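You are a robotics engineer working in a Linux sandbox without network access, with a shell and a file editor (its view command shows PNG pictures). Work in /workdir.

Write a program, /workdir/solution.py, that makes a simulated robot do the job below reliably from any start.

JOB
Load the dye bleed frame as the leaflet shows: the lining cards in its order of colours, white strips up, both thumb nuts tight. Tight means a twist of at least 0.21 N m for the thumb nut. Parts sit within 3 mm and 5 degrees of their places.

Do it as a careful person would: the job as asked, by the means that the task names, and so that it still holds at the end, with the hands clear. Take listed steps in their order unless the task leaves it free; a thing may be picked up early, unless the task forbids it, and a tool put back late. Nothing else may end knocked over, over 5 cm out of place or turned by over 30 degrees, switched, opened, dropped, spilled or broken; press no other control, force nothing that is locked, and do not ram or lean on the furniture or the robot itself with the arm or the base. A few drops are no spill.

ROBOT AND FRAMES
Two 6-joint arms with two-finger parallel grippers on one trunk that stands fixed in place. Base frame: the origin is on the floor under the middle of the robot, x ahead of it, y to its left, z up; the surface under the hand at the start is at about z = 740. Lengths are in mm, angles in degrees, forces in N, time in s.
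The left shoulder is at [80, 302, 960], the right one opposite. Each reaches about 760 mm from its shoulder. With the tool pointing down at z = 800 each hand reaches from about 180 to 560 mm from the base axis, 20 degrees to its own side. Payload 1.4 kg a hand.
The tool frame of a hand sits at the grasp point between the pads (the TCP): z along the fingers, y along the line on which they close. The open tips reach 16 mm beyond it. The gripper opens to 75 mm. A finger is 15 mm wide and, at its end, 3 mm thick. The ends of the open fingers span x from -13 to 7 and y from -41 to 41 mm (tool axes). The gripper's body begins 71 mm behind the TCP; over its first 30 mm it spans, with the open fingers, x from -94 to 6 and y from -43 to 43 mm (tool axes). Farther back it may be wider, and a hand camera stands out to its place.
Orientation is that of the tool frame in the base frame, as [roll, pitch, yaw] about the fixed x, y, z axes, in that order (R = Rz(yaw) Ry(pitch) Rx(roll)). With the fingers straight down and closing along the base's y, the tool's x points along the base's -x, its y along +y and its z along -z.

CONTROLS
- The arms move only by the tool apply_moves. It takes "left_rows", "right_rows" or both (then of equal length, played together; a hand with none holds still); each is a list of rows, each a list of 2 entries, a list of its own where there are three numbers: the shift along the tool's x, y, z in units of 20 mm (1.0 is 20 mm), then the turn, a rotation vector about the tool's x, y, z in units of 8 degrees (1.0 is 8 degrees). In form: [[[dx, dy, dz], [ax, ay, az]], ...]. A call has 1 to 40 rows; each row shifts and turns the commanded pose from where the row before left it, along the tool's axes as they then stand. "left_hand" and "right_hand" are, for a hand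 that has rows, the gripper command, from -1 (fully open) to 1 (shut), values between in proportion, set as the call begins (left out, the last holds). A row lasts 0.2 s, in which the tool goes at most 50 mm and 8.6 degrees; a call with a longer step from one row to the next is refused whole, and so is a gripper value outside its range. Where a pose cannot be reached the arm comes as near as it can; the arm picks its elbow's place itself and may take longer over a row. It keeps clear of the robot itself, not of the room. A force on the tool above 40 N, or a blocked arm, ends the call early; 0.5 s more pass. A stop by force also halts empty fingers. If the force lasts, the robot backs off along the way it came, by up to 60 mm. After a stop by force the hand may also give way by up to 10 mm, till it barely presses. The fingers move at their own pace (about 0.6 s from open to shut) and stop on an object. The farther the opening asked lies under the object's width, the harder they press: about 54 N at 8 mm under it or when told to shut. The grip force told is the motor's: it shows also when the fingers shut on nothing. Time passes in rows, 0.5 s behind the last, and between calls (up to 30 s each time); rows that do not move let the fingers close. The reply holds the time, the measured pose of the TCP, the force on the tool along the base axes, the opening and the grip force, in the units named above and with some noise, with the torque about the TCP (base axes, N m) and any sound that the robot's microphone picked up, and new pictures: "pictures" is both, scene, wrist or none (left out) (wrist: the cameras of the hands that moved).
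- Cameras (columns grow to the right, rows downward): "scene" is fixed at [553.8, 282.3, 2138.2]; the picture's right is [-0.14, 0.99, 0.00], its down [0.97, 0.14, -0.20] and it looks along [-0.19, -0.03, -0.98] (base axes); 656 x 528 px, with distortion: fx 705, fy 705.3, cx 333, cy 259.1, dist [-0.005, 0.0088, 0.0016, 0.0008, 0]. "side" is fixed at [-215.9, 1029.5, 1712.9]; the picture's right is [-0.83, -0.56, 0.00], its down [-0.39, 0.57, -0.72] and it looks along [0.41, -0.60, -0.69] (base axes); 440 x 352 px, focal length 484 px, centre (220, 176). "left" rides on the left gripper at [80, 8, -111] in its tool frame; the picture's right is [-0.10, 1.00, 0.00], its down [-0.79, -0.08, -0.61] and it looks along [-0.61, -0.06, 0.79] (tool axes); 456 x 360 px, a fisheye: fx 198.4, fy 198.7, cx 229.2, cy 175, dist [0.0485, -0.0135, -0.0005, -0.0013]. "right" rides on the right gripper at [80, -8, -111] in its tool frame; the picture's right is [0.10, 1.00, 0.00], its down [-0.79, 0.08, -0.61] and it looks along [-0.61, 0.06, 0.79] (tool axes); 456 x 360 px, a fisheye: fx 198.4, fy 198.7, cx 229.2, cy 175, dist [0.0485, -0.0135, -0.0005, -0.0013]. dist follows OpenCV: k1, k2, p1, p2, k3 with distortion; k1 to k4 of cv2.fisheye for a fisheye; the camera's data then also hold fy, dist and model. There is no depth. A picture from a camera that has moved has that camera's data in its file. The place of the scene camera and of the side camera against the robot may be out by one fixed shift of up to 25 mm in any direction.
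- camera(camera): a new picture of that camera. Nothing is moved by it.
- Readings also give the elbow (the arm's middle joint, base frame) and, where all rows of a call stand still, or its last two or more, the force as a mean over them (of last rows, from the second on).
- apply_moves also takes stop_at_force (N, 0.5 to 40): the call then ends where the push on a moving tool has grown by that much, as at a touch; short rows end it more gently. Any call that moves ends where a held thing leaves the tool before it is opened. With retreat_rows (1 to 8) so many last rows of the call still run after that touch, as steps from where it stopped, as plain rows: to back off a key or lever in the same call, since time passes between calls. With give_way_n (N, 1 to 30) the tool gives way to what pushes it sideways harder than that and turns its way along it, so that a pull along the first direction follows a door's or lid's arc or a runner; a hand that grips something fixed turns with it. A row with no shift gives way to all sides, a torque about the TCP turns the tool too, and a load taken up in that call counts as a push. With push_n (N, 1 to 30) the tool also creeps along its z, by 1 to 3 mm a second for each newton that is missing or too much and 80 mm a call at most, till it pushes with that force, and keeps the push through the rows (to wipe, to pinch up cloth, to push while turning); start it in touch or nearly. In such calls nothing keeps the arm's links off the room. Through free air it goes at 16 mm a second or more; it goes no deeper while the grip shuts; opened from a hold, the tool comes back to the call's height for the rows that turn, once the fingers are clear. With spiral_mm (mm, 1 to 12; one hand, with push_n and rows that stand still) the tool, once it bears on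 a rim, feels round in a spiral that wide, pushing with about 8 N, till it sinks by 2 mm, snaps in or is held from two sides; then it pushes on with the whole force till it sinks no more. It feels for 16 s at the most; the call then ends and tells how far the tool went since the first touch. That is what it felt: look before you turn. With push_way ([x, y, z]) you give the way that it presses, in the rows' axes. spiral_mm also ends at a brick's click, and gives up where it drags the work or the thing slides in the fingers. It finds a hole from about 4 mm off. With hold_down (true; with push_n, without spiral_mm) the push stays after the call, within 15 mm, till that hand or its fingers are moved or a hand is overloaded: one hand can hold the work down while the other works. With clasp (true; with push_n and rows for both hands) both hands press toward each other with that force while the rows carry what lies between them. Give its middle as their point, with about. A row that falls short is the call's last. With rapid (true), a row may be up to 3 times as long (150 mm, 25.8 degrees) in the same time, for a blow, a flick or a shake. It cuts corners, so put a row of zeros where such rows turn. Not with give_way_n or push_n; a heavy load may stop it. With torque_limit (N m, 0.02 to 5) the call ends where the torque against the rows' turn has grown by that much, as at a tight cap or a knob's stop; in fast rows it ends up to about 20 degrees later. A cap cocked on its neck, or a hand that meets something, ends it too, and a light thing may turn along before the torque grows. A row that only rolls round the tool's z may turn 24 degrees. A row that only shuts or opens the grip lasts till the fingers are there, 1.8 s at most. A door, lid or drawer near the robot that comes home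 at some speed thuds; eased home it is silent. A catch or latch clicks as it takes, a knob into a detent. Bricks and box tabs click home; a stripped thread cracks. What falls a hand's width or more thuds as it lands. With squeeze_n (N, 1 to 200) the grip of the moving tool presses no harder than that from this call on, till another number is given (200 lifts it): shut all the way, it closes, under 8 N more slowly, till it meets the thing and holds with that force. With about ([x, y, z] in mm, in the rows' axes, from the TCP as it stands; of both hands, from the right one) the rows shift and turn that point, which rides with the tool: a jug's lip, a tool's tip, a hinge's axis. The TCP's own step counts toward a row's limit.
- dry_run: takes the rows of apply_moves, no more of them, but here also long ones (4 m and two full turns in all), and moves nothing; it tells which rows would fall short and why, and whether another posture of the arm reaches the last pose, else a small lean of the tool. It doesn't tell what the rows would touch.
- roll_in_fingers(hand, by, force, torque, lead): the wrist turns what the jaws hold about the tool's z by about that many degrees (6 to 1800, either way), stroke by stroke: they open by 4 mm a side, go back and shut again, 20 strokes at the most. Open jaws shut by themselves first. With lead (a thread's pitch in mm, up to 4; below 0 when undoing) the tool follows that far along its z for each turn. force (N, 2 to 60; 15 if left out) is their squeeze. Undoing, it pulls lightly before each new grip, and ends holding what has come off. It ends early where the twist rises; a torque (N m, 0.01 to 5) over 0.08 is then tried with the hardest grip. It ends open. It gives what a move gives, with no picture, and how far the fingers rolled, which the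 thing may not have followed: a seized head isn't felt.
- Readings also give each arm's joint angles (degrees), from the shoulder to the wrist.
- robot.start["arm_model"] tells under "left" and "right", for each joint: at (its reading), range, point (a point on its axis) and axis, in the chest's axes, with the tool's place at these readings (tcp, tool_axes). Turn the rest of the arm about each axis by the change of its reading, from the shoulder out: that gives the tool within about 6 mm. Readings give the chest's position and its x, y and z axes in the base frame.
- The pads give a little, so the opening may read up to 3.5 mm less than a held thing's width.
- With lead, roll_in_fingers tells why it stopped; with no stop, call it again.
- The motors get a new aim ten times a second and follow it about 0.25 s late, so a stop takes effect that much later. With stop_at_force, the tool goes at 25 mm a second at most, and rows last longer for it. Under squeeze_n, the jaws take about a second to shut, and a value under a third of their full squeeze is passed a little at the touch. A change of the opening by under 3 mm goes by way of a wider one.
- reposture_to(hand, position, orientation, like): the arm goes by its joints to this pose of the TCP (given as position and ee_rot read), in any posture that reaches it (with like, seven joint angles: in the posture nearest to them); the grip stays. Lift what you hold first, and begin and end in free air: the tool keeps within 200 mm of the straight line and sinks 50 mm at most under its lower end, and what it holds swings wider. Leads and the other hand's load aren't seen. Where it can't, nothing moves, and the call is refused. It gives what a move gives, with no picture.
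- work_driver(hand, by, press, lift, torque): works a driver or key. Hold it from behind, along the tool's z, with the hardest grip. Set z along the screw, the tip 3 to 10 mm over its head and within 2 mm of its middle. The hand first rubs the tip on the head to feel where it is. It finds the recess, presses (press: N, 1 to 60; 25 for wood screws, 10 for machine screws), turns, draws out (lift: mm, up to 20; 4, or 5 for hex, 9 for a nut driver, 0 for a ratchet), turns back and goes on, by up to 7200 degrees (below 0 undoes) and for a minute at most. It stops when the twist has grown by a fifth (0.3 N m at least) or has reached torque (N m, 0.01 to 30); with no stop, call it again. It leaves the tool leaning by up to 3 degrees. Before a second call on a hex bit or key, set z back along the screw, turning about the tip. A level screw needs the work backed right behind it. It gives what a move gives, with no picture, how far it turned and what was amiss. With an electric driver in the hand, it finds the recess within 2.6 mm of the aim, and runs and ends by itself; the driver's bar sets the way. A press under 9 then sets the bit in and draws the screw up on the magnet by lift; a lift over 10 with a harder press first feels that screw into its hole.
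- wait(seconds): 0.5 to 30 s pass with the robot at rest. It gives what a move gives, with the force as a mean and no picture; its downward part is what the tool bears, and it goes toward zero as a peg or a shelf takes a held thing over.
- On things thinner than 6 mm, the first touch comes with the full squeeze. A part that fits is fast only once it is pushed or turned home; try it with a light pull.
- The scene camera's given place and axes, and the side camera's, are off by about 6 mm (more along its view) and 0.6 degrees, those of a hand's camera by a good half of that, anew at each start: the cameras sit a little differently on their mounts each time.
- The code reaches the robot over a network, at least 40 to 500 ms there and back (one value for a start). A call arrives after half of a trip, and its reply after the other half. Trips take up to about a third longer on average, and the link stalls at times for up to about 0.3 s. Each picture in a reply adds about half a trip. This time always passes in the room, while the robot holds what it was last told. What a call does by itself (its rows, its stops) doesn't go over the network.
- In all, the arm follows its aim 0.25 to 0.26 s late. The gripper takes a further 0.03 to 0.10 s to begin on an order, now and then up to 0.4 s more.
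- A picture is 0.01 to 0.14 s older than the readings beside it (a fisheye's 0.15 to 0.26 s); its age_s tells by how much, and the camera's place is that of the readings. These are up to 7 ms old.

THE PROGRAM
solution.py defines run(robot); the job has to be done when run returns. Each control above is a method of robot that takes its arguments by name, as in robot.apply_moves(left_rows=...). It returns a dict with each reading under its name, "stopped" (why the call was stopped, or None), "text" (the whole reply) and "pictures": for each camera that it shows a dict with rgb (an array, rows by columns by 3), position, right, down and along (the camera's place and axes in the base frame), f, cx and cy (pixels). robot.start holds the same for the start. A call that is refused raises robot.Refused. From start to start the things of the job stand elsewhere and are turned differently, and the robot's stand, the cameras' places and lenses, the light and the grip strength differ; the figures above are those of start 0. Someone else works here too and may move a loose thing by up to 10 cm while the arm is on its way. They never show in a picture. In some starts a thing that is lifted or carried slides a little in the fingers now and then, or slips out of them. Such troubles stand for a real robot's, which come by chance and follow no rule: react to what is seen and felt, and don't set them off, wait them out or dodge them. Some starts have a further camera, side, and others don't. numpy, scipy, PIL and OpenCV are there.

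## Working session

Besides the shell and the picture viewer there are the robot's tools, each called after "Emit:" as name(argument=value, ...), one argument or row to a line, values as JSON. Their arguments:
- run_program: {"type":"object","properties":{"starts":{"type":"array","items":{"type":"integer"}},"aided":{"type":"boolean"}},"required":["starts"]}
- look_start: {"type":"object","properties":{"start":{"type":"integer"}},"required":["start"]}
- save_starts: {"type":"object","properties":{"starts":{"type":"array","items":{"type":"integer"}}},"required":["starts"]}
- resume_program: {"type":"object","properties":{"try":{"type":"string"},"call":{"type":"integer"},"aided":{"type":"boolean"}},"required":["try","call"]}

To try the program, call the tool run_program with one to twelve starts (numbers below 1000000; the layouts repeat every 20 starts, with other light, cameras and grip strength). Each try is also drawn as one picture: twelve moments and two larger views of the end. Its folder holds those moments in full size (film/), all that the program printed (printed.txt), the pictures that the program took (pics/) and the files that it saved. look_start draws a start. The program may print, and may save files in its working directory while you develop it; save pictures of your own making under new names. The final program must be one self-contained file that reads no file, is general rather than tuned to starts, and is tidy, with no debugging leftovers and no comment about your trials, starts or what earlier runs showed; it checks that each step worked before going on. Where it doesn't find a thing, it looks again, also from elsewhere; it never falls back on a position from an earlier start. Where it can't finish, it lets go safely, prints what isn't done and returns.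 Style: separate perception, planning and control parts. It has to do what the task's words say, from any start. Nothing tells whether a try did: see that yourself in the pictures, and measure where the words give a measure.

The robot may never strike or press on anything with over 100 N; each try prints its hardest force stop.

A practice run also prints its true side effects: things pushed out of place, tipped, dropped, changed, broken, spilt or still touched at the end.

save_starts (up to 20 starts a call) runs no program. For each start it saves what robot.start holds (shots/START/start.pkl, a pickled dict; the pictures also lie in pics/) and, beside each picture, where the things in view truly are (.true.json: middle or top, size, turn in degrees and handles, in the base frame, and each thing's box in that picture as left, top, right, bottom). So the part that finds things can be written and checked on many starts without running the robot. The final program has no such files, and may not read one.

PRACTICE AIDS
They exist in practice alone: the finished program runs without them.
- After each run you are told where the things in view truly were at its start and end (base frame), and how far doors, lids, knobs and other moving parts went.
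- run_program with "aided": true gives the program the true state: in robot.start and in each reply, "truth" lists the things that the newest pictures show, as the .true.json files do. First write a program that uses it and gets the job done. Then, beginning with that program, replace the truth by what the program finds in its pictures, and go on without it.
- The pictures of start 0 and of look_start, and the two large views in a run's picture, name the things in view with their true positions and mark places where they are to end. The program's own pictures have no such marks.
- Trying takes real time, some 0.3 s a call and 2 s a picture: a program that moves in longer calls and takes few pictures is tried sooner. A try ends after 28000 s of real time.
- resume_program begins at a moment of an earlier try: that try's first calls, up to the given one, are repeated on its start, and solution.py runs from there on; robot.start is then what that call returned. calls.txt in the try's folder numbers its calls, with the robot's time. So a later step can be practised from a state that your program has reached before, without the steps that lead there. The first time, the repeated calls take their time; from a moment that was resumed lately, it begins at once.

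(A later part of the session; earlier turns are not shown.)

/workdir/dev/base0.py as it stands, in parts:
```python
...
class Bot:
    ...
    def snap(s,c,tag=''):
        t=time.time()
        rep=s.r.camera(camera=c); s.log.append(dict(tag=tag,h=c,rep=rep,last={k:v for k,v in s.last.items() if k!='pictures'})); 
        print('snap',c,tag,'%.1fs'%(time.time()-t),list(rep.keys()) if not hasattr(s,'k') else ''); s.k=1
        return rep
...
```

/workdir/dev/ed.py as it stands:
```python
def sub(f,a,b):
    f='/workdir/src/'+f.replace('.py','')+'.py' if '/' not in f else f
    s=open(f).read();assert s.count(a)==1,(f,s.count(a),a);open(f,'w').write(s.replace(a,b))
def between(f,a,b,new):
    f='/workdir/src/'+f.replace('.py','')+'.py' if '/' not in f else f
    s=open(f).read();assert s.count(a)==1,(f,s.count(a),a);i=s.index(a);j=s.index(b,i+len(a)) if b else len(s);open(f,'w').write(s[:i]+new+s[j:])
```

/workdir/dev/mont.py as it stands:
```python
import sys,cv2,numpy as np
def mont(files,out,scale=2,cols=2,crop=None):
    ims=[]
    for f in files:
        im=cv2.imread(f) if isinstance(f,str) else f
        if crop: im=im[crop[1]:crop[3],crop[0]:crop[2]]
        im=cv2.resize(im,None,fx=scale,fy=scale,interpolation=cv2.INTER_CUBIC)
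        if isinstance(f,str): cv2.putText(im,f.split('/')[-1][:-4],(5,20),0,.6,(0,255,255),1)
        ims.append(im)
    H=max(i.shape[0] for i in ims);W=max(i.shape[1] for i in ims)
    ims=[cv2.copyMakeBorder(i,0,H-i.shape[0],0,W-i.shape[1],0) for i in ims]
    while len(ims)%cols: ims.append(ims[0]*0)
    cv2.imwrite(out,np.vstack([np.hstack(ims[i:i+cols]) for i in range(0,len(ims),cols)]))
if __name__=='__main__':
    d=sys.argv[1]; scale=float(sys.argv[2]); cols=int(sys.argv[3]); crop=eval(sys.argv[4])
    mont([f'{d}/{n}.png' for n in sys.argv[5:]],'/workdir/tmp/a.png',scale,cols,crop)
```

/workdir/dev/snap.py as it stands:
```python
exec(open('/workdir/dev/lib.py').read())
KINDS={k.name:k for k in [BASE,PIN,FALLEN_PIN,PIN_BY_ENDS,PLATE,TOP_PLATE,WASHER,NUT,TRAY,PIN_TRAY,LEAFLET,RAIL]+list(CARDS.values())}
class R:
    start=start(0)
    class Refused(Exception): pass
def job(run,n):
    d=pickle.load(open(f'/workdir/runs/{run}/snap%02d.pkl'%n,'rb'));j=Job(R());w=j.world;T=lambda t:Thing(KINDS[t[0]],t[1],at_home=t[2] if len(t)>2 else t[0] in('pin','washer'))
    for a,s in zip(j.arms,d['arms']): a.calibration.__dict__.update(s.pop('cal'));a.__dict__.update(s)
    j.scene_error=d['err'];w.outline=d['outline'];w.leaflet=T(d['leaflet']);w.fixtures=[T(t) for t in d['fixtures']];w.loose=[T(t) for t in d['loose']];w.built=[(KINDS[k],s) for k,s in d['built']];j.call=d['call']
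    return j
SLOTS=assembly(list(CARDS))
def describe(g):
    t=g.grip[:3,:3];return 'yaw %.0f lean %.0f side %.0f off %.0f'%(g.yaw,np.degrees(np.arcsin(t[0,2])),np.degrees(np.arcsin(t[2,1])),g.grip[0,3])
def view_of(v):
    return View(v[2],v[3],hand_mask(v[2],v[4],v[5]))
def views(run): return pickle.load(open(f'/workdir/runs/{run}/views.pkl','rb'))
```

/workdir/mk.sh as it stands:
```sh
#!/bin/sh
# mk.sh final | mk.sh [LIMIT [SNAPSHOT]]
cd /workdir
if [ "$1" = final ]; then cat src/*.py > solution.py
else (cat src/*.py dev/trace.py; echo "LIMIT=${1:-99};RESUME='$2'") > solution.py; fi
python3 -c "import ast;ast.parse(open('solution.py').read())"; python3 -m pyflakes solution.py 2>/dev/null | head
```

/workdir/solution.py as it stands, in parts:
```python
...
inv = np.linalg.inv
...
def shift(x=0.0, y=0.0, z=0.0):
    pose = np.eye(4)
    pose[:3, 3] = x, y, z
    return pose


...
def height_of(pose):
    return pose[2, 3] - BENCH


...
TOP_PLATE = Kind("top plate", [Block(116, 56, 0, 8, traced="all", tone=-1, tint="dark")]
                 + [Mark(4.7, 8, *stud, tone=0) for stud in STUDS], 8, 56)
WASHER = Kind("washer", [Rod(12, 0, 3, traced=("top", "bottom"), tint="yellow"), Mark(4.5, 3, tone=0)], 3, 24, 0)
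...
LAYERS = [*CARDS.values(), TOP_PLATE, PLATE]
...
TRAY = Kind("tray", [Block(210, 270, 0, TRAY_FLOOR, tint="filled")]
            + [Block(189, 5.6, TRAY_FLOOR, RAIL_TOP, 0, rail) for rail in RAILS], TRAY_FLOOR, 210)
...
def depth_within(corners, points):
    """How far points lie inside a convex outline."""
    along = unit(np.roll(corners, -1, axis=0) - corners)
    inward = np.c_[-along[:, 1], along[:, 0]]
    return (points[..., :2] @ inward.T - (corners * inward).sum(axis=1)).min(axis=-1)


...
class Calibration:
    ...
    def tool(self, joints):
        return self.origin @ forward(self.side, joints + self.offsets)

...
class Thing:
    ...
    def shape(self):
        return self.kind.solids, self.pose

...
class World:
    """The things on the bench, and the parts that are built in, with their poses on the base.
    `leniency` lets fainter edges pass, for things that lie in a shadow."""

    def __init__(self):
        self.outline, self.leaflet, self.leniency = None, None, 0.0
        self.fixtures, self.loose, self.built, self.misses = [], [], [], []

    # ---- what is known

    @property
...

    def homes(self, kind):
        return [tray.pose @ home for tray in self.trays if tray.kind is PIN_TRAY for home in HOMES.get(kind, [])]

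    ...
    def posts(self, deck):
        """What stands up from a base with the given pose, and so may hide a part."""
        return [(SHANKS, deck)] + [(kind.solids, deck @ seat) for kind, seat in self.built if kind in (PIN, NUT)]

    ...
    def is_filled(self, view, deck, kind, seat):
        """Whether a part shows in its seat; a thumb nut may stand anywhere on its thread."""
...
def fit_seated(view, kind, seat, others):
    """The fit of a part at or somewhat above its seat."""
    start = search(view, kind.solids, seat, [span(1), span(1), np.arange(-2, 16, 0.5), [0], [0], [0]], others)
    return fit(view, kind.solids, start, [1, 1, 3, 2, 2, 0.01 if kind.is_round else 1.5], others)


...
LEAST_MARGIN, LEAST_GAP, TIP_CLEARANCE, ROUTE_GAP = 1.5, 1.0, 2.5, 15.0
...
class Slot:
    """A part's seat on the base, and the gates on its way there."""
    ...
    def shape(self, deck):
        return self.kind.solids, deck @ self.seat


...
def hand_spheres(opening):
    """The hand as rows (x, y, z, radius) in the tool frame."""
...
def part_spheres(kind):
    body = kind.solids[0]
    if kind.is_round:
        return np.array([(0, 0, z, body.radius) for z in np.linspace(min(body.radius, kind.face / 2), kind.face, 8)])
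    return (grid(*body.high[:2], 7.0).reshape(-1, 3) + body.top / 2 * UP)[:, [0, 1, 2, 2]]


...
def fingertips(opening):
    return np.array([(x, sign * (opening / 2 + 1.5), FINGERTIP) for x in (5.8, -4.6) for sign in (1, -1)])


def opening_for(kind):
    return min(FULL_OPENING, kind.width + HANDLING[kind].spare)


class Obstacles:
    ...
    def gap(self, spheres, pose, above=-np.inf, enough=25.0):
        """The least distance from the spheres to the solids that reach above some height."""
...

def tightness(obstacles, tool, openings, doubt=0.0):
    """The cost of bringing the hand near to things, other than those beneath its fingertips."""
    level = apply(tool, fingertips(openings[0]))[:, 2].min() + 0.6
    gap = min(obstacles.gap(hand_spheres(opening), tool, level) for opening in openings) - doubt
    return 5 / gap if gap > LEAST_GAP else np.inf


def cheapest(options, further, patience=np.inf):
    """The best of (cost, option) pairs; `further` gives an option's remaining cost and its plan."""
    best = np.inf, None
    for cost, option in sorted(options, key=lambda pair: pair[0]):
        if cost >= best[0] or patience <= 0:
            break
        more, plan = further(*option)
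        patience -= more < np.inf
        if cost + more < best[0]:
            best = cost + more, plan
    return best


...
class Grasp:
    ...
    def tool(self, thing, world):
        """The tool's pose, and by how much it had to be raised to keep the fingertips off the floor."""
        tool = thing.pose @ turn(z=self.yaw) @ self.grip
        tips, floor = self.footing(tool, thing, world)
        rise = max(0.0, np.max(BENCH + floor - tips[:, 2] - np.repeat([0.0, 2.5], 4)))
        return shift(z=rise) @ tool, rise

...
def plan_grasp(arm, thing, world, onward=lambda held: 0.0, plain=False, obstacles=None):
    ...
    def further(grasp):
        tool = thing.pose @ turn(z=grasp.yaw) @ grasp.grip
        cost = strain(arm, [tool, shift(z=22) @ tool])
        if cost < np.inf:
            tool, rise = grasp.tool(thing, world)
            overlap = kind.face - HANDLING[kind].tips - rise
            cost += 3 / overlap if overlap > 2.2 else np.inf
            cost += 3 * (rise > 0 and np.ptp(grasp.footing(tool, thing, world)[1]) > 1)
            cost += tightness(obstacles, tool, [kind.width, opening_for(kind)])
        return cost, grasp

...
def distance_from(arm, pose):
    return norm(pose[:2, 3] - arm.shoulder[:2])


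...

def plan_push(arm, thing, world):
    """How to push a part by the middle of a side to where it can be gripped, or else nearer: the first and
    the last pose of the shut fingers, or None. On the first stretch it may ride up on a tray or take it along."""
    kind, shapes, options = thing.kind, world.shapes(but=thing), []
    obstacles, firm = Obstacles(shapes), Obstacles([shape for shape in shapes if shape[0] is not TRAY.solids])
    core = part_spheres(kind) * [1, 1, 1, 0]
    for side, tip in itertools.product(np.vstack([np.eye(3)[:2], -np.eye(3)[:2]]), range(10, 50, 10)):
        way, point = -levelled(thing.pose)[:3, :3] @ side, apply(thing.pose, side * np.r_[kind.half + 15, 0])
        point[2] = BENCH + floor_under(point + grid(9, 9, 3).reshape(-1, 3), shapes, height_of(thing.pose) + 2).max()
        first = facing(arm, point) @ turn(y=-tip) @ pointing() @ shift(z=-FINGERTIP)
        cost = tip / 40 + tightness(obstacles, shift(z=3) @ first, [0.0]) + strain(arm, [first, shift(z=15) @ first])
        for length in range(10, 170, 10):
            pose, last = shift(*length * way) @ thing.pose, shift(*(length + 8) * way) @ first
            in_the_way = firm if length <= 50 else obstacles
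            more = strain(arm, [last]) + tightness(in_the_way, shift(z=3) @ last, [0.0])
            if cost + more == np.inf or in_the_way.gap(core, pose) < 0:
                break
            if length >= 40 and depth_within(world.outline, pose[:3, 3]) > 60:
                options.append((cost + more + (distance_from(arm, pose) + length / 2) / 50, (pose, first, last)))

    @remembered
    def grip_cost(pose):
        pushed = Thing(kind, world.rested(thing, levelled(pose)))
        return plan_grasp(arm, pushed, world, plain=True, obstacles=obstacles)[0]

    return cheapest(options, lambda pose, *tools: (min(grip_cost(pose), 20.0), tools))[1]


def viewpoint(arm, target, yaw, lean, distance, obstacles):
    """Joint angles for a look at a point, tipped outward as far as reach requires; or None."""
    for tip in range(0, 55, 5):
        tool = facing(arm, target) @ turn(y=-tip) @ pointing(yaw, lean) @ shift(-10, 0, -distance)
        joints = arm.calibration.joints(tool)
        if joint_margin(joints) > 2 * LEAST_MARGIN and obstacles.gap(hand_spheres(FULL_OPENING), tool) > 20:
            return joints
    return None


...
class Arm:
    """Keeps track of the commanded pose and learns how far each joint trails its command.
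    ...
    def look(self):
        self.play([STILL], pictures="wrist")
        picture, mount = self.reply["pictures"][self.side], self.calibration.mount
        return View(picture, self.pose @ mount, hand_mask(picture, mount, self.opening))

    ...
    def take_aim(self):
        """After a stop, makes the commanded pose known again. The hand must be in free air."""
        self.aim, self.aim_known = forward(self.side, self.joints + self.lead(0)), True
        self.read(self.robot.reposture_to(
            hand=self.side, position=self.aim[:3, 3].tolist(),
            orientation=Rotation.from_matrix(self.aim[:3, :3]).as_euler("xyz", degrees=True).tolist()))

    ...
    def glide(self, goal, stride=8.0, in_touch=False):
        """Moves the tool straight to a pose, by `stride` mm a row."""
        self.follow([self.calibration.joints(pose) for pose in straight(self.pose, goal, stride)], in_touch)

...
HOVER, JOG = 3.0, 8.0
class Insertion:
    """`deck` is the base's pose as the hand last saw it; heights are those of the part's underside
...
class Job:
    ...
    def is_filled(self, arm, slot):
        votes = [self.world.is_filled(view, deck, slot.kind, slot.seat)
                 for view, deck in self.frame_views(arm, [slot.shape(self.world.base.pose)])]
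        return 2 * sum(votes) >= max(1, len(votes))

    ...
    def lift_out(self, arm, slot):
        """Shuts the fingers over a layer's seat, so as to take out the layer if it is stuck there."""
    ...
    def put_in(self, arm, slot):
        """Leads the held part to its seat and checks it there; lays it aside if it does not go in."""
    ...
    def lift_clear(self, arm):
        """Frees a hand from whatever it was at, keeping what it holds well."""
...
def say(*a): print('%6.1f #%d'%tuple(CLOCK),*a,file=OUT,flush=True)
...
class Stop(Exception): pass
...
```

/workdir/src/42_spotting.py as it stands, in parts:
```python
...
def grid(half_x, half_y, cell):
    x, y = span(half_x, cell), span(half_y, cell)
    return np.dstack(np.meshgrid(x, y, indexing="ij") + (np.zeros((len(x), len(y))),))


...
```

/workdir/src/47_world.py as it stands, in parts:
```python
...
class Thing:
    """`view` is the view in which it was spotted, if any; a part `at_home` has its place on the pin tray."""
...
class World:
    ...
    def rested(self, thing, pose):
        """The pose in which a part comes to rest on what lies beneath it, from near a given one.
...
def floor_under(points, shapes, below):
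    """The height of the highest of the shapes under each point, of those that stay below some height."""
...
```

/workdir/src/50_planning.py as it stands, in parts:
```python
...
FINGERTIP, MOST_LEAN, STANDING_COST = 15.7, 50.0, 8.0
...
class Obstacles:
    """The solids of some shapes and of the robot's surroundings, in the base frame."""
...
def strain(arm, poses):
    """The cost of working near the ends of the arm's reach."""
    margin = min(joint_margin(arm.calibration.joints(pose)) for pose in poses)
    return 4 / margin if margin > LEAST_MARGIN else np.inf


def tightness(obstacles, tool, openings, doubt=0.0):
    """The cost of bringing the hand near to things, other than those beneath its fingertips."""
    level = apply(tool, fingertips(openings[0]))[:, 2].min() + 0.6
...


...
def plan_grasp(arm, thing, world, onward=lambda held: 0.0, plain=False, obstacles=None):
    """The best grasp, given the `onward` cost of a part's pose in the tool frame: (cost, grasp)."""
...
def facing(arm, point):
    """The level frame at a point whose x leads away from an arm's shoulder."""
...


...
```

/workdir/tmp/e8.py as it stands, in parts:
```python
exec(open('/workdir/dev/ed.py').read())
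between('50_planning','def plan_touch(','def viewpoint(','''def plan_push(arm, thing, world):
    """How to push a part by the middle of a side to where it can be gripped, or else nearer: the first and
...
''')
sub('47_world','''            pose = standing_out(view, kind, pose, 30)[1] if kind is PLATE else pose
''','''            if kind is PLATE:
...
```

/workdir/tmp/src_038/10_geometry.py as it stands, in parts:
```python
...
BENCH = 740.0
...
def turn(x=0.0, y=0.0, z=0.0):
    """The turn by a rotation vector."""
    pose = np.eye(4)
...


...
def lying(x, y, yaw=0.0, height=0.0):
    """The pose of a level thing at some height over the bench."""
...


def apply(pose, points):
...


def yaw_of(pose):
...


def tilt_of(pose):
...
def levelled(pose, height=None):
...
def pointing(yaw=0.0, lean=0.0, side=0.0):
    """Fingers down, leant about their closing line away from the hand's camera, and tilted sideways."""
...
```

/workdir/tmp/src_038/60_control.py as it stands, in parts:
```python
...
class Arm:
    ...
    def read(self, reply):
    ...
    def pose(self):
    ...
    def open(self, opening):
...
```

```bash
cd /workdir; cat > dev/jog.py <<'EOF'

# ---- harness: stall the top plate on the studs again and again
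RESUME='/workdir/runs/032_start6014/snap13.pkl'
_restore=restore
OFF=[(0,1.6),(0,-1.6),(1.8,0),(-1.8,0),(1.2,1.2),(-1.2,-1.2),(0,2),(2,0),(-2,0)]
cur=[(0,0)];INS=[None]
_lower=Insertion.lower
def lower(s):
    INS[0]=s;t=s.tool;s.tool=lambda h:s.deck@shift(*cur[0])@inv(s.deck)@t(h)
    s.arm.glide(s.tool(75),1,in_touch=True)
    r=_lower(s);s.tool=t;return r
Insertion.lower=lower
_lg=Arm.let_go
def lg(a):
    _lg(a)
    if INS[0]:
        s=INS[0];INS[0]=None;f=fit_seated(a.look(),TOP_PLATE,s.deck@s.slot.seat,s.world.posts(s.deck));say('BEFORE JOG z %.1f sup %.2f'%(height_of(f.pose),f.support))
Arm.let_go=lg
def restore(j,path):
    _restore(j,path);j.scene=None;j.world.loose=[t for t in j.world.loose if t.kind is not TOP_PLATE]
    for a in j.arms: a.take_aim()
    f=j.fill
    def fill(s):
        if s.kind is WASHER: raise Stop()
        f(s);j.world.built.pop()
        for o in OFF:
            cur[0]=o;say('ROUND',o)
            try:
                j.lift_out(j.builder,Slot(TOP_PLATE,(0,0),s.seat[2,3]-12+(1 if j.is_filled(j.builder,s) else 11),s.gates))
                j.put_in(j.builder,s)
            except Trouble as t: say('ROUND trouble',t);j.lift_clear(j.builder)
        raise Stop()
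    j.fill=fill
EOF
./mk.sh 99; cat dev/jog.py >> solution.py
```

```text
(no output)
```

Emit:
resume_program(
  try="032_start6014",
  call=504,
)

```text
start 6014: the program ran to its end; ended at 900 s after 10 calls; force stops 0; side effects: none; picture: runs/043_start6014/film.png
truly, at the start (base frame, mm): frame base middle [452.0, 313.0, 783.0], turned 100.0 degrees; red lining card middle [417.0, -81.0, 753.0], turned -89.0 degrees; acrylic plate middle [289.0, 525.0, 755.0], turned -99.0 degrees; green lining card middle [314.0, 27.0, 753.0], turned -89.0 degrees; acrylic plate middle [306.0, 634.0, 755.0], turned -99.0 degrees; yellow lining card middle [414.0, 29.0, 753.0], turned -89.0 degrees; acrylic plate middle [388.0, 510.0, 755.0], turned -99.0 degrees; acrylic plate middle [487.0, 494.0, 755.0], turned -99.0 degrees; purple lining card middle [317.0, -83.0, 753.0], turned -89.0 degrees; guide pin middle [341.0, 315.0, 774.0], turned -89.0 degrees; guide pin middle [342.0, 271.0, 774.0], turned -89.0 degrees; guide pin middle [343.0, 227.0, 774.0], turned -89.0 degrees; acrylic plate middle [405.0, 618.0, 755.0], turned -99.0 degrees; guide pin middle [344.0, 183.0, 774.0], turned -89.0 degrees; brass washer middle [295.0, 278.0, 753.0], turned -89.0 degrees; brass washer middle [296.0, 218.0, 753.0], turned -89.0 degrees
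truly, at the end (base frame, mm): frame base middle [452.0, 313.0, 783.0], turned 100.0 degrees; red lining card middle [451.0, 313.0, 765.0], turned -80.0 degrees; acrylic plate middle [451.0, 313.0, 761.0], turned 101.0 degrees; green lining card middle [452.0, 314.0, 774.0], turned -80.0 degrees; acrylic plate middle [454.0, 314.0, 778.0], turned 100.0 degrees; yellow lining card middle [454.0, 315.0, 783.0], turned -80.0 degrees; acrylic plate middle [451.0, 313.0, 770.0], turned 100.0 degrees; acrylic plate middle [451.0, 313.0, 796.0], turned 100.0 degrees; purple lining card middle [451.0, 313.0, 792.0], turned -79.0 degrees; guide pin middle [412.0, 334.0, 774.0], turned 145.0 degrees; guide pin middle [483.0, 346.0, 774.0], turned 179.0 degrees; guide pin middle [422.0, 280.0, 774.0], turned -21.0 degrees; acrylic plate middle [455.0, 314.0, 787.0], turned 100.0 degrees; guide pin middle [492.0, 293.0, 774.0], turned -91.0 degrees; brass washer middle [295.0, 278.0, 753.0], turned -89.0 degrees; brass washer middle [296.0, 218.0, 753.0], turned -89.0 degrees
```

```bash
cd /workdir; cut -c1-130 runs/043_start6014/out.txt | grep -A1 "ROUND\|let go\|JOG" | grep "ROUND\|let go\|JOG"; grep "seated top\|JOG" runs/043_start6014/out.txt | grep -A1 JOG | grep -v JOG | grep -o "z .*"
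```

```text
 880.1 #490 ROUND (0, 1.6)
```

```bash
cd /workdir; sed -i 's/        f(s);j.world.built.pop()/        if s.kind is not TOP_PLATE: return f(s)\n        j.persist(f,s);j.world.built.pop()/' dev/jog.py; grep -n "RESUME" dev/trace.py | cut -c1-220; ./mk.sh 99; cat dev/jog.py >> solution.py
```

```text
103:    if RESUME: restore(j,RESUME)
```

Emit:
resume_program(
  try="032_start6014",
  call=504,
)

```text
start 6014: the program ran to its end; ended at 1198 s after 109 calls; force stops 0; side effects: none; picture: runs/044_start6014/film.png
truly, at the start (base frame, mm): frame base middle [452.0, 313.0, 783.0], turned 100.0 degrees; red lining card middle [417.0, -81.0, 753.0], turned -89.0 degrees; acrylic plate middle [289.0, 525.0, 755.0], turned -99.0 degrees; green lining card middle [314.0, 27.0, 753.0], turned -89.0 degrees; acrylic plate middle [306.0, 634.0, 755.0], turned -99.0 degrees; yellow lining card middle [414.0, 29.0, 753.0], turned -89.0 degrees; acrylic plate middle [388.0, 510.0, 755.0], turned -99.0 degrees; acrylic plate middle [487.0, 494.0, 755.0], turned -99.0 degrees; purple lining card middle [317.0, -83.0, 753.0], turned -89.0 degrees; guide pin middle [341.0, 315.0, 774.0], turned -89.0 degrees; guide pin middle [342.0, 271.0, 774.0], turned -89.0 degrees; guide pin middle [343.0, 227.0, 774.0], turned -89.0 degrees; acrylic plate middle [405.0, 618.0, 755.0], turned -99.0 degrees; guide pin middle [344.0, 183.0, 774.0], turned -89.0 degrees; brass washer middle [295.0, 278.0, 753.0], turned -89.0 degrees; brass washer middle [296.0, 218.0, 753.0], turned -89.0 degrees
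truly, at the end (base frame, mm): frame base middle [452.0, 313.0, 783.0], turned 100.0 degrees; red lining card middle [451.0, 313.0, 765.0], turned -80.0 degrees; acrylic plate middle [451.0, 313.0, 761.0], turned 101.0 degrees; green lining card middle [452.0, 314.0, 774.0], turned -80.0 degrees; acrylic plate middle [454.0, 314.0, 778.0], turned 100.0 degrees; yellow lining card middle [454.0, 315.0, 783.0], turned -80.0 degrees; acrylic plate middle [451.0, 313.0, 770.0], turned 100.0 degrees; acrylic plate middle [451.0, 313.0, 796.0], turned 100.0 degrees; purple lining card middle [451.0, 313.0, 792.0], turned -79.0 degrees; guide pin middle [412.0, 334.0, 774.0], turned 145.0 degrees; guide pin middle [483.0, 346.0, 774.0], turned 179.0 degrees; guide pin middle [422.0, 280.0, 774.0], turned -21.0 degrees; acrylic plate middle [455.0, 314.0, 787.0], turned 100.0 degrees; guide pin middle [492.0, 293.0, 774.0], turned -91.0 degrees; brass washer middle [295.0, 278.0, 753.0], turned -89.0 degrees; brass washer middle [296.0, 218.0, 753.0], turned -89.0 degrees
Trouble: the top plate had to be pushed, and must be found again.
Trouble: the top plate had to be pushed, and must be found again.
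Trouble: the top plate had to be pushed, and must be found again.
Trouble: the top plate had to be pushed, and must be found again.
Trouble: the top plate had to be pushed, and must be found again.
Trouble: the top plate had to be pushed, and must be found again.
Trouble: the top plate cannot be gripped.
Trouble: the top plate cannot be gripped.
Trouble: the top plate cannot be gripped.
```

```bash
cd /workdir; cut -c1-130 runs/044_start6014/out.txt | grep "ROUND\|let go\|JOG"; grep "seated top\|JOG" runs/044_start6014/out.txt | grep -A1 JOG | grep -v JOG | grep -o " z .*"
```

```text
(no output)
```

```bash
cd /workdir; cut -c1-170 runs/044_start6014/out.txt | grep -v "held \|seated pin\|level base\|      at \[\|follow\|=== FILL\|survey" | head -50; grep -o "('top p[^)]*)" runs/044_start6014/out.txt | tr '\n' ' '
```

```text
 889.6 #492     level top plate [-3.52  1.65  2.57  1.12  1.51 -1.23] sup 0.78 ev 76 z 8.9 v002
 889.6 #492 PUSH left top plate [array([565.25, -34.34, 757.6 ]), array([563.31,  63.64, 757.6 ])]
 905.6 #498 !!! TROUBLE the top plate had to be pushed, and must be found again
 922.9 #503     level top plate [-2.84  0.73  1.97 -0.5   1.05  0.  ] sup 0.76 ev 67 z 4.4 v004
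 922.9 #503 PUSH left top plate [array([576.13, 181.56, 754.75]), array([575.27, 133.56, 754.75])]
 936.6 #509 !!! TROUBLE the top plate had to be pushed, and must be found again
 953.8 #514     level top plate [-2.71  0.83  2.28 -0.59  0.95 -0.05] sup 0.83 ev 74 z 4.7 v006
 953.8 #514 PUSH left top plate [array([574.64, 161.11, 753.6 ]), array([573.81, 113.12, 753.6 ])]
 967.7 #520 !!! TROUBLE the top plate had to be pushed, and must be found again
 985.5 #525     level top plate [-2.92  4.6   3.82 -6.4   0.95 -0.59] sup 0.75 ev 77 z 6.5 v008
 985.5 #525     level top plate [ 2.5   4.77  4.97 -0.56  0.46 -2.87] sup 0.75 ev 75 z 7.2 v009
 985.5 #525 PUSH left top plate [array([572.02, 132.73, 753.6 ]), array([571.3 ,  84.74, 753.6 ])]
 999.9 #531 !!! TROUBLE the top plate had to be pushed, and must be found again
1017.8 #536     level top plate [-3.49  2.04  2.76 -0.83  1.22 -1.18] sup 0.91 ev 89 z 5.2 v011
1017.8 #536 PUSH left top plate [array([578.02, 106.93, 753.6 ]), array([576.44,  58.95, 753.6 ])]
1031.6 #542 !!! TROUBLE the top plate had to be pushed, and must be found again
1049.6 #547     level top plate [-3.27  1.8   3.11 -0.37  1.21 -1.64] sup 0.85 ev 78 z 5.6 v013
1049.6 #547 PUSH left top plate [array([582.43,  84.47, 753.6 ]), array([578.69,  36.62, 753.6 ])]
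1063.3 #553 !!! TROUBLE the top plate had to be pushed, and must be found again
1081.9 #559 sight tray [-9.01 18.61  0.32  1.5   2.26  2.96] 0.90 v015
1081.9 #559   cal right [-1.11  0.29 -0.56 -2.34 -0.75  1.3 ] [-1.96 -1.45] misfit 0.3 [-0.5   0.69  2.39  0.13 -0.15  0.15] 1
1086.9 #561 sight tray [ 3.17  1.53  0.78  0.32 -0.54  0.47] 0.91 v016
1086.9 #561   cal right [-1.    0.43 -0.71 -2.42 -0.45  1.68] [-2.21 -2.71] misfit 1.4 [-0.52  0.99  2.41  0.25 -0.15  0.15] 2
1094.1 #563 sight tray [-1.37  1.78  0.15  0.31 -0.29  0.24] 0.99 v017
1094.1 #563   cal right [-0.68  0.49 -0.8  -2.34 -0.27  2.24] [-0.53 -3.94] misfit 2.2 [-0.36  0.71  2.31  0.15 -0.18  0.1 ] 3
1098.8 #565 sight tray [-1.34 -0.96  0.19  0.09  0.19 -0.34] 0.89 v018
1098.8 #565   cal right [-0.67  0.87 -1.45 -2.12 -0.3   2.18] [-1.86 -4.63] misfit 2.4 [-0.4   0.71  2.27  0.14 -0.17  0.09] 4
1104.0 #567 sight tray [ 1.79  3.33  1.16 -0.2   0.16 -0.28] 0.76 v019
1104.0 #567   cal right [-0.05  1.04 -1.69 -1.98 -0.25  3.04] [ 1.25 -8.91] misfit 4.5 [-0.32  0.59  2.29  0.11 -0.21  0.06] 5
1108.8 #569 sight pin tray [-0.56 -3.91 10.84  1.1  -0.38 -0.71] 0.92 v020
1108.8 #569   cal right [ 0.14  1.19 -1.88 -1.89 -0.28  3.48] [ 6.53 -9.68] misfit 9.7 [-0.28  0.41  2.24  0.05 -0.24  0.06] 6
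1108.8 #569   cal right [-0.05  1.04 -1.7  -1.98 -0.25  3.03] [ 1.27 -8.88] misfit 4.5 [-0.32  0.56  2.29  0.11 -0.22  0.07] 6
1114.7 #571     level top plate [-2.52  2.97  0.6  -0.22 -0.41 -1.29] sup 0.81 ev 73 z 3.2 v021
1114.7 #571 PUSH right top plate None
1114.7 #571 pick left top plate [583.64 -11.18 742.51]
1114.7 #571 !!! TROUBLE the top plate cannot be gripped
1133.1 #576     level top plate [ 0.08  2.69 -0.04 -0.48 -0.05 -1.56] sup 0.79 ev 66 z 2.5 v023
1133.1 #576 PUSH right top plate None
1133.1 #576 pick left top plate [584.07  -8.59 742.49]
1133.1 #576 !!! TROUBLE the top plate cannot be gripped
1152.2 #581     level top plate [-0.47  2.77  0.26 -0.55 -0.11 -1.39] sup 0.80 ev 68 z 2.8 v025
1152.2 #581 PUSH right top plate None
1152.2 #581 pick left top plate [583.99  -9.13 742.49]
1152.2 #581 !!! TROUBLE the top plate cannot be gripped
1170.3 #587     seated top plate [ 1.86  2.32 -2.01 -5.74 -1.02  0.6 ] sup 0.33 ev -17 z 57.4 v028
1170.3 #587   NOT FILLED
1174.6 #589     seated top plate [-1.45  2.86  0.49 -4.81  1.86 -0.16] sup 0.31 ev -23 z 60.2 v030
1174.6 #589   NOT FILLED
1181.1 #591     seated top plate [ 1.74  0.89 12.54 -1.06 -1.76 -0.16] sup 0.28 ev -26 z 72.1 v032
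1181.1 #591   NOT FILLED
('top p', 571, 37, 6) ('top p', 580, 110, 2) ('top p', 581, 88, 2) ('top p', 583, 60, 2) ('top p', 584, 34, 2) ('top p', 585, 11, 2) ('top p', 586, -8, 2) ('top p', 586, -8, 2) ('top p', 586, -8, 2) 
```

View /workdir/runs/044_start6014/film.png

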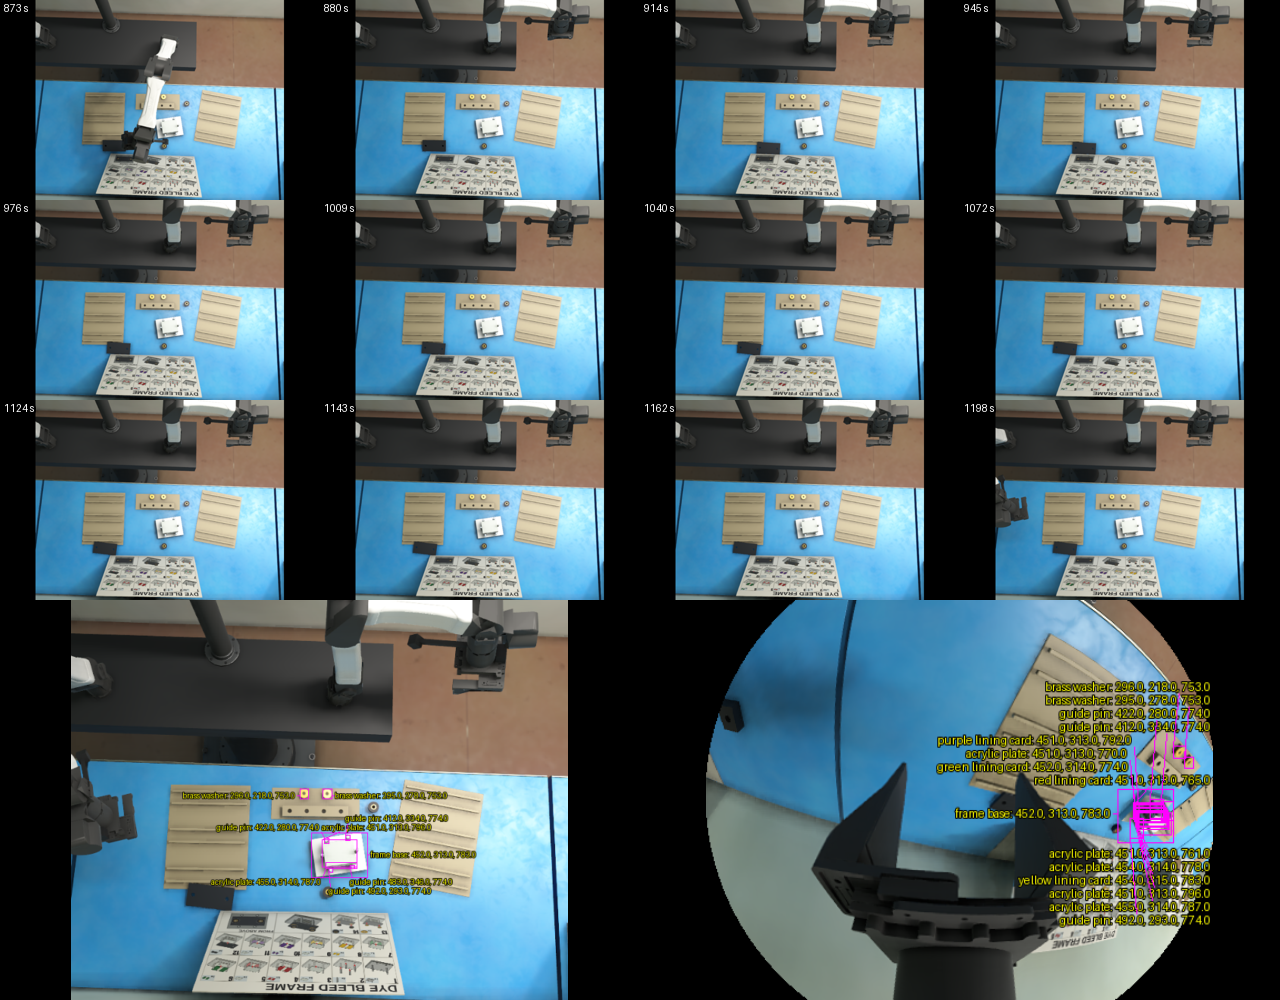

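```bash
cd /workdir; cat dev/drag1.py; cat dev/lib.py | head -20; cat > dev/push2.py <<'EOF'
exec(open('/workdir/dev/snap.py').read())
j=job('032_start6014',13);w=j.world;w.loose=[t for t in w.loose if t.kind is not TOP_PLATE]
print([(t.kind.name,t.pose[:2,3].round(),round(yaw_of(t.pose))) for t in w.fixtures+w.loose], apply(w.leaflet.pose,[-151,0,0]))
arm=j.arms[0]
for x,y,yaw in [(577,110,90),(579,186,90),(583,-10,85)]:
    thing=Thing(TOP_PLATE,lying(x,y,yaw,4));thing.pose=w.rested(thing,thing.pose);w.loose.append(thing)
    kind, shapes = thing.kind, w.shapes(but=thing)
    obstacles=Obstacles(shapes)
    print(x,y,'tilt',tilt_of(thing.pose),plan_grasp(arm,thing,w)[0])
    for side in np.vstack([np.eye(3)[:2], -np.eye(3)[:2]]):
        out=[]
        for tip in range(0,70,10):
            way, point = -levelled(thing.pose)[:3, :3] @ side, apply(thing.pose, side * np.r_[kind.half + 15, 0])
            point[2] = BENCH + floor_under(point + grid(9, 9, 3).reshape(-1, 3), shapes, height_of(thing.pose) + 2).max()
            first = facing(arm, point) @ turn(y=-tip) @ pointing() @ shift(z=-FINGERTIP)
            out.append('%d:%.1f/%.1f'%(tip,tightness(obstacles, shift(z=3) @ first, [0.0]) , strain(arm, [first, shift(z=15) @ first])))
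        print('  ',way.round(1),*out)
    w.loose.remove(thing)
for y in range(-40,260,30):
    print(y,[round(plan_grasp(arm,Thing(TOP_PLATE,lying(x,y,90,0)),w)[0],1) for x in (520,540,560,580,600)])
EOF
python3 dev/push2.py
```

```text
exec(open('/workdir/dev/snap.py').read())
for run,n,tray in(('032_start6014',294,None),('038_start7009',330,(438,-92)),('038_start7009',347,(438,-92)),('038_start7009',364,(438,-92))):
    V,F=views(run);j=job(run,13);w=j.world
    if tray: w.fixtures[0].pose[:2,3]=tray
    f=[x for x in F if x[0]==n][0]
    t=[t for t in w.loose if t.kind is TOP_PLATE][0];t.pose=w.rested(t,f[5]);print(t.pose[:3,3],yaw_of(t.pose),tilt_of(t.pose))
    a=j.nearer_arm(t);t0=time.time()
    p=plan_push(a,t,w);print(a.side,p and [(x[:3,3],180-tilt_of(x)) for x in p],time.time()-t0)
import pickle,time,glob,json,sys
for f in sorted(glob.glob('/workdir/src/[1-7]*.py')): exec(compile(open(f).read(),f,'exec'))
np.set_printoptions(precision=2,suppress=True,linewidth=200)
sys.path.insert(0,'/workdir/dev')
from mont import mont
def rpose(s,h):
    P=shift(*s[h+'_position']);P[:3,:3]=Rotation.from_euler('xyz',s[h+'_ee_rot'],degrees=True).as_matrix();return P
def start(i): return pickle.load(open(f'/workdir/shots/{i}/start.pkl','rb'))
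def draw(view,items,s=3,others=(),im=None,box=None):
    if im is None: im=cv2.resize(view.rgb[:,:,::-1],None,fx=s,fy=s,interpolation=cv2.INTER_CUBIC)
    allp=[]
    for solids,pose in items:
        o=visible_outline(view,solids,pose,[x for x in list(items)+list(others) if x[1] is not pose])
        for (u,v),t in zip(view.project(apply(pose,o[:,:3])),o[:,6]):
            allp.append((u,v));cv2.circle(im,(int(round(((u+.5)*s-.5)*4)),int(round(((v+.5)*s-.5)*4))),3,{0:(0,0,255),1:(255,0,255),-1:(0,255,0)}[int(t)],-1,cv2.LINE_AA,2)
    if box is not None and allp:
        c=((np.min(allp,0)+np.max(allp,0))/2*s).astype(int);im=cv2.getRectSubPix(im,(box[0],box[1]),(float(c[0]),float(c[1])))
    return im
def campose(p):
    P=np.eye(4);P[:3,:]=np.c_[p['right'],p['down'],p['along'],p['position']];return P
[('tray', array([430., -32.]), 91), ('tray', array([415., 566.]), 81), ('pin tray', array([337., 243.]), -89), ('base', array([469., 314.]), 100), ('washer', array([312., 273.]), -89), ('washer', array([313., 213.]), -89), ('thumb nut', array([564., 291.]), 0), ('thumb nut', array([341., 401.]), 0)] [610.25 232.   740.43]
577 110 tilt 2.5448043798130455 inf
   [-0. -1.  0.] 0:inf/inf 10:0.4/inf 20:0.2/0.2 30:0.2/0.1 40:inf/0.1 50:inf/0.1 60:inf/0.1
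   [ 1. -0.  0.] 0:0.2/inf 10:0.2/0.4 20:0.2/0.2 30:0.2/0.1 40:inf/0.1 50:inf/0.1 60:inf/0.1
   [0. 1. 0.] 0:inf/inf 10:1.2/inf 20:1.7/inf 30:2.3/0.2 40:inf/0.1 50:inf/0.1 60:inf/0.1
   [-1.  0.  0.] 0:inf/inf 10:inf/inf 20:inf/inf 30:inf/0.3 40:inf/0.2 50:inf/0.1 60:inf/0.1
579 186 tilt 0.0 inf
   [-0. -1.  0.] 0:inf/inf 10:0.5/0.6 20:inf/0.2 30:inf/0.1 40:inf/0.1 50:inf/0.1 60:inf/0.1
   [ 1. -0.  0.] 0:0.2/inf 10:0.2/0.2 20:0.2/0.1 30:0.2/0.1 40:inf/0.1 50:inf/0.1 60:inf/0.1
   [0. 1. 0.] 0:inf/inf 10:0.6/inf 20:0.2/0.3 30:0.2/0.2 40:inf/0.1 50:inf/0.1 60:inf/0.1
   [-1.  0.  0.] 0:inf/inf 10:inf/inf 20:inf/1.5 30:inf/0.2 40:inf/0.1 50:inf/0.1 60:inf/0.1
583 -10 tilt 4.748121072654734 inf
   [-0.1 -1.   0. ] 0:inf/inf 10:inf/inf 20:0.4/inf 30:0.5/0.2 40:inf/0.1 50:inf/0.1 60:inf/0.1
   [ 1.  -0.1  0. ] 0:inf/inf 10:inf/inf 20:inf/0.8 30:inf/0.2 40:inf/0.1 50:inf/0.1 60:inf/0.1
   [0.1 1.  0. ] 0:2.0/inf 10:2.5/inf 20:2.8/inf 30:4.0/inf 40:inf/0.4 50:inf/0.2 60:inf/0.1
   [-1.   0.1  0. ] 0:inf/inf 10:inf/inf 20:0.9/inf 30:0.6/inf 40:inf/0.4 50:inf/0.2 60:inf/0.1
-40 [inf, inf, inf, inf, inf]
-10 [inf, inf, inf, inf, inf]
20 [inf, inf, inf, inf, inf]
50 [inf, inf, inf, inf, inf]
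80 [np.float64(1.9), np.float64(2.0), np.float64(2.4), inf, inf]
110 [np.float64(0.8), np.float64(0.9), np.float64(1.4), inf, inf]
140 [np.float64(0.8), np.float64(0.9), np.float64(1.3), inf, inf]
170 [np.float64(0.8), np.float64(0.8), np.float64(1.2), inf, inf]
200 [np.float64(0.8), np.float64(0.8), np.float64(1.2), inf, inf]
230 [np.float64(1.1), np.float64(1.0), np.float64(1.2), inf, inf]
```

```bash
cd /workdir; python3 - <<'EOF'
exec(open('/workdir/dev/ed.py').read())
between('50_planning','def plan_push(','def viewpoint(','''def plan_push(arm, thing, world):
    """How to push a part by the middle of a side to where it can be gripped, or else nearer: the first and
    the last pose of the shut fingers, or None. On the first stretch it may ride up on a tray or take it along."""
    kind, shapes, options = thing.kind, world.shapes(but=thing), []
    obstacles, firm = Obstacles(shapes), Obstacles([shape for shape in shapes if shape[0] is not TRAY.solids])
    core, sides = part_spheres(kind) * [1, 1, 1, 0], np.vstack([np.eye(3)[:2], -np.eye(3)[:2]])
    for side, run_up, tip in itertools.product(sides, (15, 9), range(10, 50, 10)):
        way, point = -levelled(thing.pose)[:3, :3] @ side, apply(thing.pose, side * np.r_[kind.half + run_up, 0])
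        point[2] = BENCH + floor_under(point + grid(9, 9, 3).reshape(-1, 3), shapes, height_of(thing.pose) + 2).max()
        first = facing(arm, point) @ turn(y=-tip) @ pointing() @ shift(z=-FINGERTIP)
        cost = tip / 40 + 20 / run_up + strain(arm, [first, shift(z=15) @ first])
        cost += tightness(obstacles, shift(z=3) @ first, [0.0], -brush(kind, world))
        for length in range(10, 170, 10):
            pose, last = shift(*length * way) @ thing.pose, shift(*(length + run_up) * way) @ first
            in_the_way = firm if length <= 50 else obstacles
            more = strain(arm, [last]) + tightness(in_the_way, shift(z=3) @ last, [0.0], -brush(kind, world))
            if cost + more == np.inf or in_the_way.gap(core, pose) < 0:
                break
            if length >= 30 and depth_within(world.outline, pose[:3, 3]) > 60:
                options.append((cost + more + (distance_from(arm, pose) + length / 4) / 25, (pose, first, last)))

    @remembered
    def outcome(pose):
        pushed = Thing(kind, world.rested(thing, levelled(pose)))
        is_nearer = distance_from(arm, pose) < distance_from(arm, thing.pose) - 10
        return min(plan_grasp(arm, pushed, world, plain=True, obstacles=obstacles)[0], 20.0 if is_nearer else np.inf)

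    return cheapest(options, lambda pose, *tools: (outcome(pose), tools))[1]


''')
sub('50_planning','''            cost += tightness(obstacles, tool, [kind.width, opening_for(kind)])
''','''            cost += tightness(obstacles, tool, [kind.width, opening_for(kind)], -brush(kind, world))
''')
sub('50_planning','''def cheapest(''','''def brush(kind, world):
    """How far the fingers may brush against things to get at a layer; not at all on a first try."""
    return 40 * world.leniency * (kind in LAYERS)


def cheapest(''')
sub('47_world','''    `leniency` lets fainter edges pass, for things that lie in a shadow."""''','''    `leniency` grows with each failed try and lets fainter edges pass, for things that lie in a shadow."""''')
EOF
cat > dev/push2.py <<'EOF'
exec(open('/workdir/dev/snap.py').read())
j=job('032_start6014',13);w=j.world;w.loose=[t for t in w.loose if t.kind is not TOP_PLATE]
for len_ in (0,.1):
  w.leniency=len_
  for x,y,yaw in [(568,37,90),(577,110,90),(579,186,90),(583,-10,85),(590,100,60),(560,-150,20)]:
    thing=Thing(TOP_PLATE,lying(x,y,yaw,8));thing.pose=w.rested(thing,thing.pose);w.loose.append(thing)
    arm=j.arms[0];t0=time.time();p=plan_push(arm,thing,w)
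    print(len_,x,y,'grasp %.1f'%plan_grasp(arm,thing,w)[0],p and [x[:3,3].round() for x in p],'%.1f'%(time.time()-t0))
    w.loose.remove(thing)
EOF
python3 dev/push2.py;  ./mk.sh 99; cat dev/jog.py >> solution.py
```

```text
0 568 37 grasp inf [array([597.,  40., 754.]), array([538.,  40., 754.])] 0.4
0 577 110 grasp inf [array([570.,  41., 754.]), array([570., 116., 754.])] 0.5
0 579 186 grasp inf None 0.5
0 583 -10 grasp inf None 0.1
0 590 100 grasp inf None 0.2
0 560 -150 grasp inf None 0.1
0.1 568 37 grasp 12.3 [array([597.,  40., 754.]), array([538.,  40., 754.])] 0.4
0.1 577 110 grasp 4.5 [array([570.,  41., 754.]), array([570., 116., 754.])] 0.4
0.1 579 186 grasp inf None 0.6
0.1 583 -10 grasp inf [array([617.,  -9., 752.]), array([552.,  -3., 752.])] 0.2
0.1 590 100 grasp 9.1 None 0.2
0.1 560 -150 grasp inf None 0.1
```

```bash
cd /workdir; python3 - <<'EOF'
exec(open('/workdir/dev/ed.py').read())
between('50_planning','def tightness(','def cheapest(','''def tightness(obstacles, tool, openings, doubt=0.0, brush=0.0):
    """The cost of bringing the hand near to things, other than those beneath its fingertips.
    As a last resort it may brush against them by some millimetres."""
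    level = apply(tool, fingertips(openings[0]))[:, 2].min() + 0.6
    gap = min(obstacles.gap(hand_spheres(opening), tool, level) for opening in openings) - doubt
    return 5 / gap if gap > LEAST_GAP else 8 - gap if gap > LEAST_GAP - brush else np.inf


''')
sub('50_planning','''[kind.width, opening_for(kind)], -brush(kind, world))''','''[kind.width, opening_for(kind)], brush=world.brush(kind))''')
sub('50_planning','''first, [0.0], -brush(kind, world))''','''first, [0.0], brush=world.brush(kind))''')
sub('50_planning','''last, [0.0], -brush(kind, world))''','''last, [0.0], brush=world.brush(kind))''')
sub('47_world','''    def homes(self, kind):''','''    def brush(self, kind):
        """How far the fingers may brush against things to get at a part, after tries that have failed."""
        return 40 * self.leniency * (kind in LAYERS)

    def homes(self, kind):''')
EOF
python3 dev/push2.py;  ./mk.sh 99; cat dev/jog.py >> solution.py
```

```text
0 568 37 grasp inf [array([597.,  40., 754.]), array([538.,  40., 754.])] 0.4
0 577 110 grasp inf [array([570.,  41., 754.]), array([570., 116., 754.])] 0.4
0 579 186 grasp inf None 0.5
0 583 -10 grasp inf None 0.1
0 590 100 grasp inf None 0.2
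0 560 -150 grasp inf None 0.1
0.1 568 37 grasp 19.1 [array([597.,  40., 754.]), array([538.,  40., 754.])] 0.4
0.1 577 110 grasp 12.0 [array([570.,  41., 754.]), array([570., 116., 754.])] 0.5
0.1 579 186 grasp inf None 0.6
0.1 583 -10 grasp inf [array([617.,  -9., 752.]), array([552.,  -3., 752.])] 0.2
0.1 590 100 grasp 16.5 None 0.2
0.1 560 -150 grasp inf None 0.1
```

Emit:
resume_program(
  try="032_start6014",
  call=504,
)

```text
start 6014: the program ran to its end; ended at 1144 s after 93 calls; force stops 0; side effects: none; picture: runs/045_start6014/film.png
truly, at the start (base frame, mm): frame base middle [452.0, 313.0, 783.0], turned 100.0 degrees; red lining card middle [417.0, -81.0, 753.0], turned -89.0 degrees; acrylic plate middle [289.0, 525.0, 755.0], turned -99.0 degrees; green lining card middle [314.0, 27.0, 753.0], turned -89.0 degrees; acrylic plate middle [306.0, 634.0, 755.0], turned -99.0 degrees; yellow lining card middle [414.0, 29.0, 753.0], turned -89.0 degrees; acrylic plate middle [388.0, 510.0, 755.0], turned -99.0 degrees; acrylic plate middle [487.0, 494.0, 755.0], turned -99.0 degrees; purple lining card middle [317.0, -83.0, 753.0], turned -89.0 degrees; guide pin middle [341.0, 315.0, 774.0], turned -89.0 degrees; guide pin middle [342.0, 271.0, 774.0], turned -89.0 degrees; guide pin middle [343.0, 227.0, 774.0], turned -89.0 degrees; acrylic plate middle [405.0, 618.0, 755.0], turned -99.0 degrees; guide pin middle [344.0, 183.0, 774.0], turned -89.0 degrees; brass washer middle [295.0, 278.0, 753.0], turned -89.0 degrees; brass washer middle [296.0, 218.0, 753.0], turned -89.0 degrees
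truly, at the end (base frame, mm): frame base middle [452.0, 313.0, 783.0], turned 100.0 degrees; red lining card middle [451.0, 313.0, 765.0], turned -80.0 degrees; acrylic plate middle [451.0, 313.0, 761.0], turned 101.0 degrees; green lining card middle [452.0, 314.0, 774.0], turned -80.0 degrees; acrylic plate middle [454.0, 314.0, 778.0], turned 100.0 degrees; yellow lining card middle [454.0, 315.0, 783.0], turned -80.0 degrees; acrylic plate middle [451.0, 313.0, 770.0], turned 100.0 degrees; acrylic plate middle [451.0, 313.0, 796.0], turned 100.0 degrees; purple lining card middle [451.0, 313.0, 792.0], turned -79.0 degrees; guide pin middle [412.0, 334.0, 774.0], turned 145.0 degrees; guide pin middle [483.0, 346.0, 774.0], turned 179.0 degrees; guide pin middle [422.0, 280.0, 774.0], turned -21.0 degrees; acrylic plate middle [455.0, 314.0, 787.0], turned 100.0 degrees; guide pin middle [492.0, 293.0, 774.0], turned -91.0 degrees; brass washer middle [295.0, 278.0, 753.0], turned -89.0 degrees; brass washer middle [296.0, 218.0, 753.0], turned -89.0 degrees
Trouble: the top plate had to be pushed, and must be found again.
Trouble: the top plate cannot be gripped.
Trouble: the top plate cannot be gripped.
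Trouble: the fingers missed the top plate.
Trouble: the top plate cannot be gripped.
Trouble: the top plate cannot be gripped.
Trouble: the top plate cannot be gripped.
Trouble: the top plate cannot be gripped.
Trouble: the top plate cannot be gripped.
```

```bash
cd /workdir; cut -c1-130 runs/045_start6014/out.txt | grep "ROUND\|let go\|JOG\|PUSH\|pick"; grep "seated top\|JOG" runs/045_start6014/out.txt | grep -A1 JOG | grep -v JOG | grep -o " z .*"
```

```text
 889.8 #492 PUSH left top plate [array([565.1 , -34.61, 757.6 ]), array([561.17, 140.35, 757.6 ])]
 927.5 #504 PUSH left top plate None
 927.5 #504 pick left top plate [579.16 191.42 740.  ]
 945.8 #509 PUSH left top plate None
 945.8 #509 pick left top plate [579.05 191.42 740.  ]
 964.1 #514 pick left top plate [579.01 191.95 740.  ]
1008.0 #533 PUSH left top plate None
1008.0 #533 pick left top plate [597.01 189.58 740.  ]
1027.3 #539 PUSH left top plate None
1027.3 #539 pick left top plate [597.76 189.7  740.  ]
1046.9 #545 PUSH left top plate None
1046.9 #545 pick left top plate [597.26 190.11 740.  ]
1066.4 #551 PUSH left top plate None
1066.4 #551 pick left top plate [597.83 189.93 740.  ]
1106.3 #566 PUSH left top plate None
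1106.3 #566 pick left top plate [597.3  190.42 740.  ]
1144.0 #580 PUSH left top plate None
1144.0 #580 pick left top plate [597.3  189.99 740.  ]
```

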